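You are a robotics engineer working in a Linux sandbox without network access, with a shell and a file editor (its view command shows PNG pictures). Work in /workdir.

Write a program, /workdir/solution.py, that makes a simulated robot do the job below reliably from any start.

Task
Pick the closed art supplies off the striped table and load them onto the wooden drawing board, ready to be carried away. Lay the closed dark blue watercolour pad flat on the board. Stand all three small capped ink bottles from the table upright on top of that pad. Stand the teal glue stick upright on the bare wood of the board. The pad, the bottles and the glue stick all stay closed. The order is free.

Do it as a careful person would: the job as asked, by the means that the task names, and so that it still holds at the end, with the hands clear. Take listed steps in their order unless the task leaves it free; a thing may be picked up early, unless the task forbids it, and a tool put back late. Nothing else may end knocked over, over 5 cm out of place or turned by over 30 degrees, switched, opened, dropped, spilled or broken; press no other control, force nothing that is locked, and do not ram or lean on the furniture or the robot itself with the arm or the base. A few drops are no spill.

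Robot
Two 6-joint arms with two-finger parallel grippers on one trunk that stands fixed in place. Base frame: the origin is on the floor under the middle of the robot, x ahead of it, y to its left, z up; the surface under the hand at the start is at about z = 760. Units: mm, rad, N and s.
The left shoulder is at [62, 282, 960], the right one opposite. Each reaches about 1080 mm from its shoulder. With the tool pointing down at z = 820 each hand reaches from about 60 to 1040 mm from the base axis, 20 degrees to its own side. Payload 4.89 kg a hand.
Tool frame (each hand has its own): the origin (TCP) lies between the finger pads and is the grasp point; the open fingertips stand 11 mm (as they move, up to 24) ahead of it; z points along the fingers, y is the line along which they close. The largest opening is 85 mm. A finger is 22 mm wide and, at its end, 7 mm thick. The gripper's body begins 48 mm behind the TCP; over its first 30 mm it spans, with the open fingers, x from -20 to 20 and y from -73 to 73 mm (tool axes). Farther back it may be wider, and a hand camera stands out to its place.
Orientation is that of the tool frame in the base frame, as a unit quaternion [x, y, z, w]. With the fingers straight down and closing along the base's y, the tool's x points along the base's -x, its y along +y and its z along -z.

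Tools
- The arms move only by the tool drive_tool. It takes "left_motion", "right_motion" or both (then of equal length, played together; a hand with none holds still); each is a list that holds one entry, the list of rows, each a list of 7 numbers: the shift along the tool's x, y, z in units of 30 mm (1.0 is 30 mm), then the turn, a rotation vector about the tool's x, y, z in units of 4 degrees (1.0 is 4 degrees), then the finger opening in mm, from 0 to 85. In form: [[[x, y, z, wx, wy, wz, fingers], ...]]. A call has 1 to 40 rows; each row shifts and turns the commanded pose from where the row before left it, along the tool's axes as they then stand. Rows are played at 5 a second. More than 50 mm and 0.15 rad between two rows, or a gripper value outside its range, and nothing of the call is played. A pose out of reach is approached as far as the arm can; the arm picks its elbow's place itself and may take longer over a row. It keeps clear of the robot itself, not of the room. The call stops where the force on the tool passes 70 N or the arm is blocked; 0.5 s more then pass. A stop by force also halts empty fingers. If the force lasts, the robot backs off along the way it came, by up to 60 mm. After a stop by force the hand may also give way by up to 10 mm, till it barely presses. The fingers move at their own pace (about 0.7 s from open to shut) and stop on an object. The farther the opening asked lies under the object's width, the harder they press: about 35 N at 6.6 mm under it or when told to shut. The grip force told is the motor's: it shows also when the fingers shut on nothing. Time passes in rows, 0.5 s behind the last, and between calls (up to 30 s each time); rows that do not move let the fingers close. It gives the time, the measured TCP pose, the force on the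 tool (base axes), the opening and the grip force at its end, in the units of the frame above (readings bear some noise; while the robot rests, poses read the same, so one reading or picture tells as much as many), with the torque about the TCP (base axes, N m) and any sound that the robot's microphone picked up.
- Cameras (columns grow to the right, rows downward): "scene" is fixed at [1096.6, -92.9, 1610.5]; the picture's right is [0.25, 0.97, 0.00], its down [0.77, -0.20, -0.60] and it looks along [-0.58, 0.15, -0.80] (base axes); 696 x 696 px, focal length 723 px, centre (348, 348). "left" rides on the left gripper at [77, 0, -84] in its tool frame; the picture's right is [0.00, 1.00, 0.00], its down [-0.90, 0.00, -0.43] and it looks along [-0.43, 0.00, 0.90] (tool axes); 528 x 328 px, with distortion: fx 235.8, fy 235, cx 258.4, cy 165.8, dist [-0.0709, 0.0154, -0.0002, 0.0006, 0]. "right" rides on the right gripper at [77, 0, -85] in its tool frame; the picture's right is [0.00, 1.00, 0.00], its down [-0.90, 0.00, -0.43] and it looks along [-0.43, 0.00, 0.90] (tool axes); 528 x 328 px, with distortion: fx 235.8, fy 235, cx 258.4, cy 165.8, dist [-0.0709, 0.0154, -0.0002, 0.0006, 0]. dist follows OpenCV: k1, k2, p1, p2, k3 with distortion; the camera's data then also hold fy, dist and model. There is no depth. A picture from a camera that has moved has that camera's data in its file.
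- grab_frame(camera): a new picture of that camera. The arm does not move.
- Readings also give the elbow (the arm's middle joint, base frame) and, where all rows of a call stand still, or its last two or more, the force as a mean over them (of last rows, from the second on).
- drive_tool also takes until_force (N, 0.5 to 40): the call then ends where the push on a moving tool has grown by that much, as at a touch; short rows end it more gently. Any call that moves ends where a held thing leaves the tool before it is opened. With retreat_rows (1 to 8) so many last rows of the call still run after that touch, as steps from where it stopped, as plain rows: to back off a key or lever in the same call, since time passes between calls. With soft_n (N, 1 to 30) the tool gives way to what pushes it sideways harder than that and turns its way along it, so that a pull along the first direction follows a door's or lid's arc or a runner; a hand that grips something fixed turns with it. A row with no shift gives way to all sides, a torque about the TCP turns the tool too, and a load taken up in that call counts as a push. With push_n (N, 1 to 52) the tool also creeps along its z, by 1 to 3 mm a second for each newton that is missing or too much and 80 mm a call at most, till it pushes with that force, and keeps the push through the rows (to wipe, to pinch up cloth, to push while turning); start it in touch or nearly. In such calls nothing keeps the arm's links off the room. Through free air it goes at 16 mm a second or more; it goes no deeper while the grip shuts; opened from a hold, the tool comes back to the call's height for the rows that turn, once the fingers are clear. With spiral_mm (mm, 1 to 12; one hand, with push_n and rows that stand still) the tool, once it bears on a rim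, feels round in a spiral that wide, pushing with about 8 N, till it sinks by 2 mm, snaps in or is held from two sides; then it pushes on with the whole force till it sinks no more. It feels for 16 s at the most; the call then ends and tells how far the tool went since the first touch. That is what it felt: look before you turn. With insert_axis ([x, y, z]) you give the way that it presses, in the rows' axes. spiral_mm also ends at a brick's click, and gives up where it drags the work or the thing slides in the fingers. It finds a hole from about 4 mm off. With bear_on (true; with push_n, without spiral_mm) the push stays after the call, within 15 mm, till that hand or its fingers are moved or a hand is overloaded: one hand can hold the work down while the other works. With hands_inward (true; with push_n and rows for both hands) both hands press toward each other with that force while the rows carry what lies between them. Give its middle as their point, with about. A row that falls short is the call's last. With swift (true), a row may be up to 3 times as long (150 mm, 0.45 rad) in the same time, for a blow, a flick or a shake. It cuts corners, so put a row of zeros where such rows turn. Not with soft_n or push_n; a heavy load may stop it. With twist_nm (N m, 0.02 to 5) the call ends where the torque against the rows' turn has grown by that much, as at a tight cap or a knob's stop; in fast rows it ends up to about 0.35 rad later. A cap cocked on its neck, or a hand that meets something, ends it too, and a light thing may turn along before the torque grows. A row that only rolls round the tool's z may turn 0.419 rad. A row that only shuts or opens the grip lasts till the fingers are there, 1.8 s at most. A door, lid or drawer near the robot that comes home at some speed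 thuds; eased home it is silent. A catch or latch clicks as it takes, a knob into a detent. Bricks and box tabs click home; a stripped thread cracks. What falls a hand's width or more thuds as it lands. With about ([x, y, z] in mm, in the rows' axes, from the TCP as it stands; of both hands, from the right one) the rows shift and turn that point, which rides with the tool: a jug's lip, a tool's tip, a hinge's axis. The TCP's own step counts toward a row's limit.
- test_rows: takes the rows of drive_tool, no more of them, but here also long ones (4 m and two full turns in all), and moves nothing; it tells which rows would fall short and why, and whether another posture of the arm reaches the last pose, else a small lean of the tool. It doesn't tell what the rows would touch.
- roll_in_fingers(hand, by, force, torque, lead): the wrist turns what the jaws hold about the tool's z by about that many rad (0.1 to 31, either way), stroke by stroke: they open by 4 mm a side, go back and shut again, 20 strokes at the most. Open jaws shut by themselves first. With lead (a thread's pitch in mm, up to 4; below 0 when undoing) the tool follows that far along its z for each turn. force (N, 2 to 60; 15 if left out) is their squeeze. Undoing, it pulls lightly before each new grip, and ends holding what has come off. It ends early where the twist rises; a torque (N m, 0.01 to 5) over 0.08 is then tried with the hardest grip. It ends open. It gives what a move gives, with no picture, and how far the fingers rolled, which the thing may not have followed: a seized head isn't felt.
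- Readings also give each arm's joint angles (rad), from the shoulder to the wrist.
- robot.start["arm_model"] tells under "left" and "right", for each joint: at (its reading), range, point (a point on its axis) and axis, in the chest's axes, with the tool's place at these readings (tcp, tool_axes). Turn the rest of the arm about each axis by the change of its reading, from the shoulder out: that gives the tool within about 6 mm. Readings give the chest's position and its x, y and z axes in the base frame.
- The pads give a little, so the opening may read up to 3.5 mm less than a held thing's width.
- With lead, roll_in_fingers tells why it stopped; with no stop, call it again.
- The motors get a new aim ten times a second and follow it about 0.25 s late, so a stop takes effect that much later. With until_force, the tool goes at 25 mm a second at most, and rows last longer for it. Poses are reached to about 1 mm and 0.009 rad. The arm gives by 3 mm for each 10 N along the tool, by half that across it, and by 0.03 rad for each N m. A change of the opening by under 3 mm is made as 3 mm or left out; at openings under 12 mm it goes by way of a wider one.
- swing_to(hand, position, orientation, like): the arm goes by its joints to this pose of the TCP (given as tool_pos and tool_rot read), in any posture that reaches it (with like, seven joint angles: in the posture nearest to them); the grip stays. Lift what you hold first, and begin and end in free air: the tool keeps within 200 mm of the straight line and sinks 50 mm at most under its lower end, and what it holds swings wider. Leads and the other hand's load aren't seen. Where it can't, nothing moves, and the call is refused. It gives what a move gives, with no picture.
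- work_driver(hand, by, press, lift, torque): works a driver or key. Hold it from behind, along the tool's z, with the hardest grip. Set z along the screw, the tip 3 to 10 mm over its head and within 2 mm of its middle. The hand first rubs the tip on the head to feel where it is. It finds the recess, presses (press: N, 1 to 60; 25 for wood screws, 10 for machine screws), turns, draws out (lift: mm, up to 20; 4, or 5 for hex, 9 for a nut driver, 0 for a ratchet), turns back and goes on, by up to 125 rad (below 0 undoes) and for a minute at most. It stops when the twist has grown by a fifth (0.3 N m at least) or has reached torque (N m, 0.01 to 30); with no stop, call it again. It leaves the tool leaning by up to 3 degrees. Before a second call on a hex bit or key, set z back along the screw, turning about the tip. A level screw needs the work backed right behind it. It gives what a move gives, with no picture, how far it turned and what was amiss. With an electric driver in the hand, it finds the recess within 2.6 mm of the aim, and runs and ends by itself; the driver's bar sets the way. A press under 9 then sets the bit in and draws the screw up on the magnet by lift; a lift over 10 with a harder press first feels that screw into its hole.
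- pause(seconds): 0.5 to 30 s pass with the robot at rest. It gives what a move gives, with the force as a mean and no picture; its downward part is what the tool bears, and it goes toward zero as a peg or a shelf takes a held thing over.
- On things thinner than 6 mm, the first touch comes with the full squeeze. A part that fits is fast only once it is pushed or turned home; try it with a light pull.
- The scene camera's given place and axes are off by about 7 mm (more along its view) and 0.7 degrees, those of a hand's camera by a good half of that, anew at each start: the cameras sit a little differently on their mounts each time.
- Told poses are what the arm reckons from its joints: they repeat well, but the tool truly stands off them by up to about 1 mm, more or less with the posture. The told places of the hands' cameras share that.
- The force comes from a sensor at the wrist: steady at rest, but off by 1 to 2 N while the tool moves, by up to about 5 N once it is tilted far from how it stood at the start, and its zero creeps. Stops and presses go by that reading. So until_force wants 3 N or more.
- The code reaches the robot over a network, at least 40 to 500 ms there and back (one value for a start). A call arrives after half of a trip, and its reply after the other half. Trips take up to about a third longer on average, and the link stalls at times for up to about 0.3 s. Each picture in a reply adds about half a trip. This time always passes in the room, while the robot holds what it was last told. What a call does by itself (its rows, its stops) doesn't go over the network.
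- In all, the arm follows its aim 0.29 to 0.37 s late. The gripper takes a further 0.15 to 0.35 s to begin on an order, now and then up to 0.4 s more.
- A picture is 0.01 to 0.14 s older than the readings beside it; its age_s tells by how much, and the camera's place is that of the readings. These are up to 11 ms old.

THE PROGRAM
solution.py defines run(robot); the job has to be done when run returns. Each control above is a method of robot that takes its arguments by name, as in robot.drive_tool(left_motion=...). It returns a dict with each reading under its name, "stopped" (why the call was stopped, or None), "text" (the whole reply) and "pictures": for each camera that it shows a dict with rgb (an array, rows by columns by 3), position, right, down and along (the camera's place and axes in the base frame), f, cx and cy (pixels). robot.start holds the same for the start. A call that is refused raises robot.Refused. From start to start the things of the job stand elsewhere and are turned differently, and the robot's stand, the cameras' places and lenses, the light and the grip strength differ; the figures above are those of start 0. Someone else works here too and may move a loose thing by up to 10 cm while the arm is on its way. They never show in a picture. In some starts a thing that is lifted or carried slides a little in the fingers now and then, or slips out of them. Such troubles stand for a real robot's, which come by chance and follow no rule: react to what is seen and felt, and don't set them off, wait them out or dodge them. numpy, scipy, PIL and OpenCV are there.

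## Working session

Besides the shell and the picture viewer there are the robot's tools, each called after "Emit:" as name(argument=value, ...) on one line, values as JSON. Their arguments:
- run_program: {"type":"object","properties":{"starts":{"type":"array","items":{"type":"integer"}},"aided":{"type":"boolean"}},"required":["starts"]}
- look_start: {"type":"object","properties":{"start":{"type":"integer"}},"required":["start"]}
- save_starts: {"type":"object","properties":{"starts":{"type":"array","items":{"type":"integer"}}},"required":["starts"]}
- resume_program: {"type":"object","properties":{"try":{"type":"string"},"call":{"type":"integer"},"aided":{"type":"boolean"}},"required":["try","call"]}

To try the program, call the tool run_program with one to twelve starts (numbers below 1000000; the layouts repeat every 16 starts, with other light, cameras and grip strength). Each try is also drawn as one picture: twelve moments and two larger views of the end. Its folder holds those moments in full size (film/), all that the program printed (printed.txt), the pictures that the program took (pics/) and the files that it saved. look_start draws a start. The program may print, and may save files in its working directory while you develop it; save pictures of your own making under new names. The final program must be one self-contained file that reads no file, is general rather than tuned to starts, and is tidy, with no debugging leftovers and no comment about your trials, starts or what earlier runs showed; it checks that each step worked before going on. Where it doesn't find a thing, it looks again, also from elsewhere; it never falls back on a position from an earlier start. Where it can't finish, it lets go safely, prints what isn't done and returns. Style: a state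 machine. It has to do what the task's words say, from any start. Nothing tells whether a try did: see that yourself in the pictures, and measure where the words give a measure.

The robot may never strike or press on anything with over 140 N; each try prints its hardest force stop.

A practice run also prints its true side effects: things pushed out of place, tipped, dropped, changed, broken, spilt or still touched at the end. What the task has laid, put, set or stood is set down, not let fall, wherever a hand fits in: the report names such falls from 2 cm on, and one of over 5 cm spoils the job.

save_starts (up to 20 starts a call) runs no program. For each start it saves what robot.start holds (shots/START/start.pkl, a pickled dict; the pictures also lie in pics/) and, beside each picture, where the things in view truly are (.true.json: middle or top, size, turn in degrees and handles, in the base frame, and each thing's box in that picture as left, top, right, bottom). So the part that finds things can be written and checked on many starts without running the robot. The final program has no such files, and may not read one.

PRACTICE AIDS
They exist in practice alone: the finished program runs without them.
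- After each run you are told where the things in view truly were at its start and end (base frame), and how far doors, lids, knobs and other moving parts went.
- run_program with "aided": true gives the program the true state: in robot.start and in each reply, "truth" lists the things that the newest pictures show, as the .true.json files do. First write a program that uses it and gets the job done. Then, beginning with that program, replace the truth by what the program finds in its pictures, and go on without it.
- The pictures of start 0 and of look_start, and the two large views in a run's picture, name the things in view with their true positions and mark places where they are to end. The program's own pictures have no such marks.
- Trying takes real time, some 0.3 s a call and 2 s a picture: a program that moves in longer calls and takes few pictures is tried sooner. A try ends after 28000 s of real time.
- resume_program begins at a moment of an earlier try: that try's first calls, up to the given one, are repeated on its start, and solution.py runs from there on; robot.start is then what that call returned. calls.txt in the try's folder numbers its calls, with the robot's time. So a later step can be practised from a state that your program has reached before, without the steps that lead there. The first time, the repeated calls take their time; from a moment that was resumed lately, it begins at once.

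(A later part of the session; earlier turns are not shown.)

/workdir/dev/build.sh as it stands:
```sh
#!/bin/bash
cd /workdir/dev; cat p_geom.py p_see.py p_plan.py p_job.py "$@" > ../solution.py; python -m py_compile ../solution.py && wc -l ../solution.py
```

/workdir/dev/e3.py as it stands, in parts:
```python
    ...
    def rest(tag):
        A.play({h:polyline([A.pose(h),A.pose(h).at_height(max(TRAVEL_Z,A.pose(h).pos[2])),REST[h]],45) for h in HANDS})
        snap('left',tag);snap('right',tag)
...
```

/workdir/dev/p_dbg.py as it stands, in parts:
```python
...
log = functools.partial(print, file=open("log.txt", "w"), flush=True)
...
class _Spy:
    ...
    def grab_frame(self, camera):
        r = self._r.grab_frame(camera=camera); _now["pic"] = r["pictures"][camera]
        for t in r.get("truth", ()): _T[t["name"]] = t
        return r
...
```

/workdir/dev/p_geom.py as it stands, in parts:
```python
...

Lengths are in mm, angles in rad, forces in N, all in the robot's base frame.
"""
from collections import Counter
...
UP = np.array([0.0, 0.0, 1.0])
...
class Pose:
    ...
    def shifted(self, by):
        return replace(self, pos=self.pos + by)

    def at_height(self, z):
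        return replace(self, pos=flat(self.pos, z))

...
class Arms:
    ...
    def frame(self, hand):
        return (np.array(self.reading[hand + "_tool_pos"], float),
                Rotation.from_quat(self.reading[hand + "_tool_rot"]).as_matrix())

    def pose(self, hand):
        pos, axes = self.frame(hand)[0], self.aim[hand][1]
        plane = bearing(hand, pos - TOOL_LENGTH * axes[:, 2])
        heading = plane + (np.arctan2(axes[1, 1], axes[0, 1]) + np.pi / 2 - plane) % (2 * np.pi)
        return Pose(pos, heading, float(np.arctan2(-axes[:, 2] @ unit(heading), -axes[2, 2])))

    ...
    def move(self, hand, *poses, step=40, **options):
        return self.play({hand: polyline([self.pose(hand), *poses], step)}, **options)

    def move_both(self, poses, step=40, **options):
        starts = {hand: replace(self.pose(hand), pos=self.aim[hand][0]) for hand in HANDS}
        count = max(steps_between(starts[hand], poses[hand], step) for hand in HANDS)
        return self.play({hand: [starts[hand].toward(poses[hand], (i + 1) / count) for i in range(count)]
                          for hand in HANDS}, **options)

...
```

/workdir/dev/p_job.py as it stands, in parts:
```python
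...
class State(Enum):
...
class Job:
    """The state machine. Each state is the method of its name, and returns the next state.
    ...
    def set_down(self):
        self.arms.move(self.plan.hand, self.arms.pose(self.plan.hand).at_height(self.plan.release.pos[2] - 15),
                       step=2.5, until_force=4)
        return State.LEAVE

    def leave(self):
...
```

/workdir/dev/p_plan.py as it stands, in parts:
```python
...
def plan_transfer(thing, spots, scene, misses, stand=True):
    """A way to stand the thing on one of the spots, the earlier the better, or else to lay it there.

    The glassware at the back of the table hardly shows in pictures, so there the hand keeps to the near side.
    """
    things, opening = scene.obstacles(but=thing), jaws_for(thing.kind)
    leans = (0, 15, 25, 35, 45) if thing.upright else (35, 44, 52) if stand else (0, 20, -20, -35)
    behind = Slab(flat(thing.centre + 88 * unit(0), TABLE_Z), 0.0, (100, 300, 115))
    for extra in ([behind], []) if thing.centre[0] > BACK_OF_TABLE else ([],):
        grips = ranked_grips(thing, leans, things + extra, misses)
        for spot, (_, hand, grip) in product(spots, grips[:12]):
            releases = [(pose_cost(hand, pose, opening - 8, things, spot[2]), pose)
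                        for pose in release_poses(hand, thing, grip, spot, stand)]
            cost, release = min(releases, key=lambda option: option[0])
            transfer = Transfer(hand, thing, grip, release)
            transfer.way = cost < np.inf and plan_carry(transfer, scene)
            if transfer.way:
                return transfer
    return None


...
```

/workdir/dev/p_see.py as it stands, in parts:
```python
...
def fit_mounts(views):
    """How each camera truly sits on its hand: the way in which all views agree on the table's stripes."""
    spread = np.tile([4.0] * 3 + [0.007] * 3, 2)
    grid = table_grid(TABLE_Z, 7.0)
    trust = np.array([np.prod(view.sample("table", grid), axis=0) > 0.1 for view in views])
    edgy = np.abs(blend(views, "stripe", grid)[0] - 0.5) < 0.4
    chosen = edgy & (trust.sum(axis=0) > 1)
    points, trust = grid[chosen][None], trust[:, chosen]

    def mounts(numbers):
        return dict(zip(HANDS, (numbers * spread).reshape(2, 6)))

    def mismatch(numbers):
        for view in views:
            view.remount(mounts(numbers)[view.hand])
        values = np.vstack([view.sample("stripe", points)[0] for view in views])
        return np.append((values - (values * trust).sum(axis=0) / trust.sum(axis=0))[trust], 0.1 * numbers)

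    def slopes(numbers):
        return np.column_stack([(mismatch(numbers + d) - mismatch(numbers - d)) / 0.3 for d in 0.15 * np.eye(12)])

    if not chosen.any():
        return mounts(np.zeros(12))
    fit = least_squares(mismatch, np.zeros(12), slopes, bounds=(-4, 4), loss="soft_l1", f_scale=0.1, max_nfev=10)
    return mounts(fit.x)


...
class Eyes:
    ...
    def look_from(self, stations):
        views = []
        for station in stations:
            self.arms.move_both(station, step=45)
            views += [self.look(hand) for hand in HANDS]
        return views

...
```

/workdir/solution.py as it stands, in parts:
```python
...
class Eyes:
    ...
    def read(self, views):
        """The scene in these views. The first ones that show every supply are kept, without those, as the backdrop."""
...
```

```bash
cd /workdir/dev; python - <<'E'
def sub(f,a,b):
    s=open(f).read(); assert s.count(a)==1,(f,a,s.count(a)); open(f,'w').write(s.replace(a,b))
sub('p_plan.py','''    The glassware at the back of the table hardly shows in pictures, so there the hand keeps to the near side.
''','''    Clear glass is not detected, so at the back of the table the hand keeps to the thing's near side where it can.
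''')
sub('p_geom.py','''Lengths are in mm, angles in rad, forces in N, all in the robot's base frame.
''','''The hand cameras survey the table, one move is planned and made, and the table is surveyed again.
The pad is wider than the jaws, so both hands press it between them; the other things are gripped by one hand.
Lengths are in mm, angles in rad, forces in N, all in the robot's base frame.
''')
E
./build.sh; cd ..; python -m pyflakes solution.py 2>&1 | head; awk 'length>120' solution.py | wc -l; grep -n -i "open(\|pickle\|truth\|debug\|print(\|trial\|start" solution.py | cut -c1-140; python - <<'E'
import ast,re
src=open('/workdir/solution.py').read(); t=ast.parse(src)
names=set()
for n in ast.walk(t):
    if isinstance(n,(ast.FunctionDef,ast.ClassDef)): names.add(n.name)
for n in t.body:
    if isinstance(n,ast.Assign):
        for x in ast.walk(n.targets[0]):
            if isinstance(x,ast.Name): names.add(x.id)
    if isinstance(n,(ast.Import,ast.ImportFrom)): names|={a.asname or a.name for a in n.names}
print('used once:',[n for n in sorted(names) if len(re.findall(r'\b'+n+r'\b',src))<2])
for f in ast.walk(t):
    if isinstance(f,ast.FunctionDef):
        st={x.id for x in ast.walk(f) if isinstance(x,ast.Name) and isinstance(x.ctx,ast.Store)}|{a.arg for a in f.args.args}
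        ld={x.id for x in ast.walk(f) if isinstance(x,ast.Name) and isinstance(x.ctx,ast.Load)}
        if st-ld-{'_','self'}: print(f.name,st-ld-{'_','self'})
        if st&names: print('shadow',f.name,st&names)
E
```

```text
1216 ../solution.py
python3.13: No module named pyflakes
0
304:        self.reading = robot.start
367:        starts = {hand: replace(self.pose(hand), pos=self.aim[hand][0]) for hand in HANDS}
368:        count = max(steps_between(starts[hand], poses[hand], step) for hand in HANDS)
369:        return self.play({hand: [starts[hand].toward(poses[hand], (i + 1) / count) for i in range(count)]
520:def climb(score, start, steps, halvings=3):
522:    best, value = np.array(start, float), score(start)
527:                trial = score(best + move)
528:                if trial > value:
529:                    best, value = best + move, trial
623:    start = [*thing.centre[:2]] + [thing.yaw] * (not thing.upright)
624:    best, value = climb(lambda numbers: round_score(views, placed(numbers)), start, [4, 4, 0.2][:len(start)], 2)
776:    """The hands go down `gap` off the pad at `start`, carry it along `way` and lay it at `end`."""
777:    start: PadHold
824:def plan_pad_carry(start, end, things):
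825:    """A low, level way for the pad that starts and ends gently, as a list of holds."""
826:    count = int(max(apart(start.centre, end.centre) / 10, abs(end.axis - start.axis) / 0.05, 4))
828:    least = min(14, start.clearance(0, 0, things) - 1, start.pad_clearance(things) - 1)
830:        way = [replace(start, axis=start.axis + s * (end.axis - start.axis),
831:                       centre=flat(start.centre + s * (end.centre - start.centre) + bow * np.sin(np.pi * s) * unit(0),
833:        if all(hold.centre[0] > min(start.centre[0], end.centre[0]) - 30
1105:        arms.opening = dict.fromkeys(HANDS, self.plan.start.jaws)
1106:        high = self.plan.start.hands(gap + 20, 190)
1107:        if any(arms.move_both(poses) for poses in (spread(high), high, self.plan.start.hands(gap, 100))):
1109:        if not self.pad_is_in_place() or arms.move_both(self.plan.start.hands(gap), step=5, until_force=5):
1114:        stopped = self.arms.move_both(self.plan.start.hands(PAD_BITE), step=2.5, pressing=True, until_force=40)
1216:    print("Done." if state is State.DONE else "Not done: " + "; ".join(job.scene.undone()))
used once: ['carry_pad', 'decide', 'grip_pad', 'lay_pad', 'leave_pad', 'put_back', 'reach_pad', 'run', 'set_down']
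shadow flat {'point'}
shadow circle {'centre', 'radius'}
shadow bearing {'point'}
shadow arm_balls {'pose'}
shadow hand_balls {'balls', 'pose'}
shadow clearance {'balls'}
shadow pose_clearance {'pose'}
shadow steps_between {'step'}
shadow polyline {'step'}
shadow station {'pose'}
shadow climb {'move'}
shadow table_grid {'step'}
shadow fit_mounts {'spread'}
shadow find_slab {'floor', 'evidence', 'yaw', 'step'}
shadow lying {'yaw'}
shadow fit_round {'floor'}
shadow colour_peaks {'radius', 'step'}
shadow colour_patches {'width'}
shadow find_rounds {'floor', 'point', 'yaw'}
shadow read_scene {'pad'}
shadow axis_choices {'yaw', 'axes'}
shadow resting_hold {'pad'}
shadow plan_pad_grip {'pad'}
shadow pad_places {'width'}
shadow plan_pad_carry {'height'}
shadow plan_pad_move {'grip', 'pad'}
shadow approach {'pose'}
shadow headings {'point'}
shadow grip_poses {'point', 'pose'}
shadow release_poses {'height', 'centre', 'grip', 'pose'}
shadow pose_cost {'floor', 'pose'}
shadow ranked_grips {'miss', 'grip', 'pose'}
shadow plan_carry {'held'}
shadow plan_transfer {'grip', 'pose'}
shadow goal_spots {'pad'}
shadow parking_spots {'point'}
shadow blockers {'point'}
shadow spread {'pose'}
shadow rims {'height', 'radius', 'top'}
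shadow distance {'radius', 'top'}
shadow floor_at {'point'}
shadow pose {'axes'}
shadow rows {'axes', 'rows', 'pose'}
shadow settle_aim {'axes'}
shadow move_both {'step'}
shadow caps {'height', 'point'}
shadow look_from {'station'}
shadow held {'pose'}
shadow is_clear {'held', 'pose'}
shadow pad_is_in_place {'pad'}
shadow leave_pad {'step', 'pose'}
shadow goal_is_in_place {'held'}
```

```bash
cd /workdir/dev; grep -l PUT_BACK ../runs/*/log.txt; python - <<'E'
def sub(f,a,b):
    s=open(f).read(); assert s.count(a)==1,(f,a,s.count(a)); open(f,'w').write(s.replace(a,b))
sub('p_see.py','''    spread = np.tile([4.0] * 3 + [0.007] * 3, 2)
''','''    scale = np.tile([4.0] * 3 + [0.007] * 3, 2)
''')
sub('p_see.py','(numbers * spread)','(numbers * scale)')
sub('p_see.py','''        for station in stations:
            self.arms.move_both(station, step=45)
''','''        for poses in stations:
            self.arms.move_both(poses, step=45)
''')
sub('p_job.py','''        self.arms.move(self.plan.hand, self.arms.pose(self.plan.hand).at_height(self.plan.release.pos[2] - 15),
                       step=2.5, until_force=4)
        return State.LEAVE
''','''        """Lowers the thing until it is felt to rest. Where nothing bears it, it is taken back."""
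        plan, above = self.plan, self.arms.pose(self.plan.hand)
        rests = self.arms.move(plan.hand, above.at_height(plan.release.pos[2] - 15), step=2.5, until_force=4)
        if rests or plan.release is plan.grip:
            return State.LEAVE
        self.arms.move(plan.hand, above, step=12)
        return State.PUT_BACK
''')
sub('p_see.py','''                trial = score(best + move)
                if trial > value:
                    best, value = best + move, trial
''','''                reached = score(best + move)
                if reached > value:
                    best, value = best + move, reached
''')
E
cat > p_inj3.py <<'E'

# ---- development fault injection (not part of the final program)
_gip, _sd, _n = Job.goal_is_in_place, Job.set_down, Counter()
def goal_is_in_place(self):
    _n["g"] += 1
    return _gip(self) and _n["g"] not in (2, 6)
def set_down(self):
    _n["s"] += 1
    if _n["s"] == 4: self.plan.release = self.plan.release.shifted(20 * UP); log("  INJECT no touch")
    return _sd(self)
Job.goal_is_in_place, Job.set_down = goal_is_in_place, set_down
E
./build.sh p_dbg.py p_inj3.py
```

```text
1305 ../solution.py
```

Emit:
run_program(starts=[650,648], aided=true)

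```text
start 650: the program ran to its end; ended at 355 s after 193 calls; force stops 0; side effects: none; picture: runs/023_start650/film.png
truly, at the start (base frame, mm): small watercolour block middle [561.0, -68.0, 765.0], turned -9.0 degrees; drawing board middle [581.0, 389.0, 763.0], turned 93.0 degrees; red ink bottle middle [570.0, -260.0, 791.0], turned -90.0 degrees; green ink bottle middle [680.0, -300.0, 791.0], turned -90.0 degrees; blue ink bottle middle [700.0, 0.0, 791.0], turned -90.0 degrees; glue stick middle [1068.0, 211.0, 808.0], turned -47.0 degrees; lid middle [570.0, -260.0, 818.0], turned -90.0 degrees; small watercolour block cover middle [561.0, -70.0, 772.0], turned to -0.0 degrees (shut 0.0, open 180.0); lid middle [680.0, -300.0, 818.0], turned -90.0 degrees; lid middle [700.0, 0.0, 818.0], turned -90.0 degrees; paper towel middle [820.0, -145.0, 760.0], its own corners [[767.0, -64.0, 761.0], [740.0, -201.0, 760.0], [873.0, -227.0, 760.0], [899.0, -89.0, 761.0]], 0% lying open; mixing flap middle [840.0, -215.0, 772.0], turned to 180.0 degrees (shut 0.0, open 180.0); brush drawer middle [646.0, 390.0, 648.0], slid to 0.0 (shut 0.0, open 300.0); blank sheet middle [825.0, 590.0, 760.0], its own corners [[745.0, 667.0, 761.0], [756.0, 502.0, 761.0], [906.0, 513.0, 761.0], [894.0, 677.0, 761.0]], 0% lying open
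truly, at the end (base frame, mm): small watercolour block middle [622.0, 329.0, 771.0], turned 93.0 degrees; drawing board middle [581.0, 389.0, 763.0], turned 93.0 degrees; red ink bottle middle [646.0, 328.0, 809.0], turned -62.0 degrees; green ink bottle middle [597.0, 277.0, 809.0], turned -33.0 degrees; blue ink bottle middle [593.0, 379.0, 809.0], turned -57.0 degrees; glue stick middle [636.0, 496.0, 814.0], turned -22.0 degrees; lid middle [593.0, 379.0, 836.0], turned -57.0 degrees; lid middle [597.0, 277.0, 836.0], turned -33.0 degrees; lid middle [646.0, 328.0, 836.0], turned -62.0 degrees; small watercolour block cover middle [624.0, 329.0, 778.0], turned to -0.0 degrees (shut 0.0, open 180.0)
truly, parts that move: small watercolour block cover turns from 0 (shut) to 180 (open) degrees: -0 at the start, -0 to -0 on the way, -0 at the end; mixing flap turns from 0 (shut) to 180 (open) degrees: 180 at the start, 180 to 180 on the way, 180 at the end; brush drawer slides from 0 (shut) to 300 (open) mm: 0 at the start, 0 to 0 on the way, 0 at the end; tube drawer slides from 0 (shut) to 300 (open) mm: 0 at the start, 0 to 0 on the way, 0 at the end; water mister trigger turns from 0 (shut) to 20 (open) degrees: -0 at the start, -0 to -0 on the way, -0 at the end
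Done.

start 648: the program ran to its end; ended at 343 s after 193 calls; force stops 0; side effects: none; picture: runs/023_start648/film.png
truly, at the start (base frame, mm): small watercolour block middle [532.0, -125.0, 765.0], turned 27.0 degrees; drawing board middle [622.0, 275.0, 763.0], turned 3.0 degrees; red ink bottle middle [570.0, -260.0, 791.0], turned -90.0 degrees; green ink bottle middle [680.0, -300.0, 791.0], turned -90.0 degrees; blue ink bottle middle [700.0, 0.0, 791.0], turned -90.0 degrees; glue stick middle [767.0, -17.0, 808.0], turned 9.0 degrees; lid middle [680.0, -300.0, 818.0], turned -90.0 degrees; lid middle [570.0, -260.0, 818.0], turned -90.0 degrees; small watercolour block cover middle [533.0, -126.0, 772.0], turned to -0.0 degrees (shut 0.0, open 180.0); mixing dish middle [795.0, -410.0, 767.0], turned -87.0 degrees; mixing flap middle [840.0, -215.0, 772.0], turned to 180.0 degrees (shut 0.0, open 180.0); lid middle [700.0, 0.0, 818.0], turned -90.0 degrees; paper towel middle [820.0, -145.0, 760.0], its own corners [[767.0, -64.0, 761.0], [740.0, -201.0, 760.0], [873.0, -227.0, 760.0], [899.0, -89.0, 761.0]], 0% lying open; pearl green pan middle [910.0, -253.0, 767.0], turned -90.0 degrees; pearl blue pan middle [910.0, -237.0, 767.0], turned -90.0 degrees; silver pan middle [910.0, -221.0, 767.0], turned -90.0 degrees
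truly, at the end (base frame, mm): small watercolour block middle [623.0, 275.0, 771.0], turned 92.0 degrees; drawing board middle [622.0, 275.0, 763.0], turned 3.0 degrees; red ink bottle middle [653.0, 275.0, 809.0], turned -63.0 degrees; green ink bottle middle [604.0, 223.0, 809.0], turned -42.0 degrees; blue ink bottle middle [598.0, 325.0, 809.0], turned -67.0 degrees; glue stick middle [768.0, 187.0, 814.0], turned 18.0 degrees; lid middle [598.0, 325.0, 836.0], turned -67.0 degrees; lid middle [604.0, 223.0, 836.0], turned -42.0 degrees; lid middle [653.0, 275.0, 836.0], turned -63.0 degrees; small watercolour block cover middle [625.0, 275.0, 778.0], turned to -0.0 degrees (shut 0.0, open 180.0)
truly, parts that move: small watercolour block cover turns from 0 (shut) to 180 (open) degrees: -0 at the start, -0 to -0 on the way, -0 at the end; mixing flap turns from 0 (shut) to 180 (open) degrees: 180 at the start, 180 to 180 on the way, 180 at the end; tube drawer slides from 0 (shut) to 300 (open) mm: 0 at the start, 0 to 0 on the way, 0 at the end; brush drawer slides from 0 (shut) to 300 (open) mm: 0 at the start, 0 to 0 on the way, 0 at the end
Done.
```

```bash
cd /workdir/runs; for f in 023_*/log.txt; do echo == $f; grep "PLAN\|PUT_BACK\|SET_DOWN >\|INJECT\|STOP\|ABORT" $f | cut -c1-90; done
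```

```text
== 023_start648/log.txt
PLAN pad [ 532.5 -125.5  760. ] 27 j 72 g 14 slant 0.0 z 784.0 -> [622.5 275.5 766. ] 93
PLAN right i[701, 1, 792] h/l 203 15 -> [597.9 325.7 778.5] 226 15 z 826
  SET_DOWN > LEAVE w 41.9 gf 21.5 dz 0.1
PLAN left i[570, -260, 792] h/l 136 0 -> [651.  275.5 778.5] 164 0 z 826
  CARRY > PUT_BACK w 41.6 gf 20.9 
  PUT_BACK > SET_DOWN w 41.6 gf 21.4 
  SET_DOWN > LEAVE w 41.6 gf 21.4 dz -0.5
PLAN left i[569, -259, 792] h/l 136 0 -> [651.  275.5 778.5] 164 0 z 826
  SET_DOWN > LEAVE w 41.6 gf 21.5 dz -0.4
PLAN right i[679, -302, 792] h/l 179 0 -> [601.3 221.4 778.5] 221 0 z 826
  INJECT no touch
  SET_DOWN > PUT_BACK w 41.6 gf 21.0 dz -2.2
  PUT_BACK > SET_DOWN w 41.6 gf 20.9 
  SET_DOWN > LEAVE w 41.6 gf 21.5 dz 1.2
PLAN right i[678, -303, 792] h/l 178 0 -> [601.1 221.5 778.5] 221 0 z 826
  SET_DOWN > LEAVE w 41.6 gf 20.9 dz -0.2
PLAN left g[768, -16, 808] h/l 158 0 -> [767.3 187.2 766. ] 172 0 z 860
  CARRY > PUT_BACK w 25.0 gf 21.2 
  PUT_BACK > SET_DOWN w 24.3 gf 20.5 
  SET_DOWN > LEAVE w 24.3 gf 20.6 dz 35.7
PLAN left g[766, -15, 808] h/l 158 0 -> [767.3 187.2 766. ] 172 0 z 860
  SET_DOWN > LEAVE w 24.3 gf 21.2 dz -0.1
== 023_start650/log.txt
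PLAN pad [560.5 -69.5 760. ] -10 j 55 g 14 slant 0.0 z 805.0 -> [624.3 328.9 766. ] 93
PLAN left i[700, -1, 792] h/l 157 0 -> [593.4 378.4 778.5] 190 0 z 826
  SET_DOWN > LEAVE w 42.0 gf 23.3 dz -0.7
PLAN left i[570, -261, 792] h/l 136 0 -> [649.  329.4 778.5] 169 0 z 826
  CARRY > PUT_BACK w 40.9 gf 21.8 
  PUT_BACK > SET_DOWN w 40.9 gf 21.8 
  SET_DOWN > LEAVE w 40.9 gf 21.8 dz 7.0
PLAN left i[571, -262, 792] h/l 136 0 -> [649.  328.8 778.5] 169 0 z 826
  SET_DOWN > LEAVE w 40.9 gf 23.8 dz -0.9
PLAN right i[679, -303, 792] h/l 178 15 -> [599.4 277.1 778.5] 224 15 z 826
  INJECT no touch
  SET_DOWN > PUT_BACK w 41.7 gf 22.5 dz -0.9
  PUT_BACK > SET_DOWN w 40.9 gf 20.8 
  SET_DOWN > LEAVE w 40.9 gf 20.5 dz 0.4
PLAN right i[683, -304, 792] h/l 178 15 -> [599.7 276.7 778.5] 223 15 z 826
  SET_DOWN > LEAVE w 40.9 gf 23.0 dz 6.7
PLAN left g[1069, 211, 808] h/l 176 35 -> [638.3 496.9 766. ] 201 35 z 860
  CARRY > PUT_BACK w 24.9 gf 23.8 
  PUT_BACK > SET_DOWN w 24.9 gf 23.6 
  SET_DOWN > LEAVE w 24.9 gf 23.5 dz 0.7
PLAN left g[1069, 212, 808] h/l 176 35 -> [638.1 497.5 766. ] 201 35 z 860
  SET_DOWN > LEAVE w 24.9 gf 24.0 dz -0.9
```

```bash
cd /workdir/runs; grep -n "SURVEY\|PLAN left g" 023_start648/log.txt | tail -5 | cut -c1-60; sed -n '148,176p' 023_start648/calls.txt | paste -sd' '
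```

```text
53:SURVEY t=269 ([626, 274, 766], 92) ([623, 276, 760], 3) i
54:PLAN left g[768, -16, 808] h/l 158 0 -> [767.3 187.2 766.
62:SURVEY t=307 ([625, 274, 766], 92) ([623, 276, 760], 3) i
63:PLAN left g[766, -15, 808] h/l 158 0 -> [767.3 187.2 766.
70:SURVEY t=342 ([625, 274, 766], 92) ([623, 276, 760], 3) i
148 269.9 s drive_tool 149 270.0 s grab_frame 150 270.2 s grab_frame 151 276.5 s drive_tool 152 276.6 s grab_frame 153 280.6 s drive_tool 154 280.7 s grab_frame 155 283.2 s drive_tool 156 284.7 s drive_tool 157 287.4 s drive_tool 158 287.5 s grab_frame 159 291.3 s drive_tool 160 292.5 s drive_tool 161 294.2 s drive_tool 162 296.0 s drive_tool 163 296.9 s drive_tool 164 300.7 s drive_tool 165 300.8 s grab_frame 166 301.0 s grab_frame 167 303.7 s drive_tool 168 303.8 s grab_frame 169 303.9 s grab_frame 170 307.2 s drive_tool 171 307.3 s grab_frame 172 307.5 s grab_frame 173 314.0 s drive_tool 174 314.1 s grab_frame 175 318.1 s drive_tool 176 318.2 s grab_frame
```

```bash
cd /workdir; cat > solution.py <<'E'
import numpy as np, cv2
def run(robot):
    s = robot.start
    print(s["text"][:700])
    r = robot.grab_frame(camera="scene")
    for t in r.get("truth", ()):
        if "glue" in t["name"]: print(t)
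    r = robot.pause(seconds=1); print(r["left_force"], r["left_tool_pos"], r["left_grip_width"])
E
```

```text
(no output)
```

Emit:
resume_program(try="023_start648", call=160, aided=true)

```text
start 648: the program ran to its end; ended at 294 s after 2 calls; force stops 0; side effects: glue stick is still touched; picture: runs/024_start648/film.png
truly, at the start (base frame, mm): small watercolour block middle [532.0, -125.0, 765.0], turned 27.0 degrees; drawing board middle [622.0, 275.0, 763.0], turned 3.0 degrees; red ink bottle middle [570.0, -260.0, 791.0], turned -90.0 degrees; green ink bottle middle [680.0, -300.0, 791.0], turned -90.0 degrees; blue ink bottle middle [700.0, 0.0, 791.0], turned -90.0 degrees; glue stick middle [767.0, -17.0, 808.0], turned 9.0 degrees; lid middle [680.0, -300.0, 818.0], turned -90.0 degrees; lid middle [570.0, -260.0, 818.0], turned -90.0 degrees; small watercolour block cover middle [533.0, -126.0, 772.0], turned to -0.0 degrees (shut 0.0, open 180.0); mixing dish middle [795.0, -410.0, 767.0], turned -87.0 degrees; mixing flap middle [840.0, -215.0, 772.0], turned to 180.0 degrees (shut 0.0, open 180.0); lid middle [700.0, 0.0, 818.0], turned -90.0 degrees; paper towel middle [820.0, -145.0, 760.0], its own corners [[767.0, -64.0, 761.0], [740.0, -201.0, 760.0], [873.0, -227.0, 760.0], [899.0, -89.0, 761.0]], 0% lying open; pearl green pan middle [910.0, -253.0, 767.0], turned -90.0 degrees; pearl blue pan middle [910.0, -237.0, 767.0], turned -90.0 degrees; silver pan middle [910.0, -221.0, 767.0], turned -90.0 degrees
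truly, at the end (base frame, mm): small watercolour block middle [623.0, 275.0, 771.0], turned 92.0 degrees; drawing board middle [622.0, 275.0, 763.0], turned 3.0 degrees; red ink bottle middle [653.0, 275.0, 809.0], turned -63.0 degrees; green ink bottle middle [604.0, 223.0, 809.0], turned -42.0 degrees; blue ink bottle middle [598.0, 325.0, 809.0], turned -67.0 degrees; glue stick middle [765.0, -16.0, 809.0], turned 3.0 degrees; flower painting middle [893.0, 30.0, 761.0], its own corners [[814.0, 112.0, 762.0], [825.0, -57.0, 763.0], [970.0, -50.0, 762.0], [964.0, 115.0, 762.0]], 0% lying open; paper towel middle [820.0, -145.0, 760.0], its own corners [[767.0, -64.0, 761.0], [740.0, -201.0, 760.0], [873.0, -227.0, 760.0], [899.0, -89.0, 761.0]], 0% lying open; bronze pan middle [911.0, -125.0, 767.0], turned -90.0 degrees; copper pan middle [911.0, -141.0, 767.0], turned -90.0 degrees; olive pan middle [933.0, -125.0, 767.0], turned -90.0 degrees; deep gold pan middle [911.0, -157.0, 767.0], turned -90.0 degrees; sap green pan middle [933.0, -141.0, 767.0], turned -90.0 degrees; mixing flap middle [840.0, -215.0, 772.0], turned to 180.0 degrees (shut 0.0, open 180.0); pearl pink pan middle [911.0, -173.0, 767.0], turned -90.0 degrees; forest green pan middle [933.0, -157.0, 767.0], turned -90.0 degrees
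truly, parts that move: small watercolour block cover turns from 0 (shut) to 180 (open) degrees: -0 at the start, -0 to -0 on the way, -0 at the end; mixing flap turns from 0 (shut) to 180 (open) degrees: 180 at the start, 180 to 180 on the way, 180 at the end
time: 292.5
left_tool_pos: [767.1, -16.3, 859.6]
left_tool_rot: [0.195, 0.981, -0.001, 0.001]
left_force: [0.1, 0.8, 0.3]
left_moment: [-0.1, 0.01, 0.02]
left_grip_width: 24.3
left_grip_force: 20.1
left_joint angles: [0.391, 0.939, 0.0, 0.915, 1.855, 1.569, -0.003]
left_elbow: [375.3, 283.1, 1211.1]
right_tool_pos: [447.2, -599.7, 1099.3]
right_tool_rot: [0.003, 1.0, 0.001, 0.001]
right_force: [0.4, -0.5, 0.4]
right_moment: [0.06, 0.06, 0.01]
right_grip_width: 84.8
right_grip_force: 0.0
right_joint angles: [-0.756, -0.202, 0.0, 1.862, 1.662, 1.569, -0.75]
right_elbow: [2.9, -355.9, 1376.1]
left joints allow a turn about the tool's z of: [2.967, -2.967]
chest position: [-0.0, -0.1, 960.0]
che
{'name': 'glue stick', 'centre': [765.0, -16.0, 809.0], 'size': [25.0, 24.0, 97.0], 'yaw': 3.0, 'tilt': 0, 'foot_top_z': [760.0, 857.0]}
[0.6, 1.0, 0.1] [767.1, -16.3, 859.6] 24.3
```

```bash
cd /workdir; dev/build.sh
```

```text
1220 ../solution.py
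```

```bash
cd /workdir; grep -c "development\|INJECT\|pickle" solution.py; md5sum solution.py; cp solution.py dev/final_solution.py; tail -5 solution.py
```

```text
0
b1a8dee7eb7315a6e971a00d84f204fc  solution.py
def run(robot):
    job, state = Job(robot), State.CALIBRATE
    while state not in (State.DONE, State.GIVEN_UP):
        state = job.step(state)
    print("Done." if state is State.DONE else "Not done: " + "; ".join(job.scene.undone()))
```

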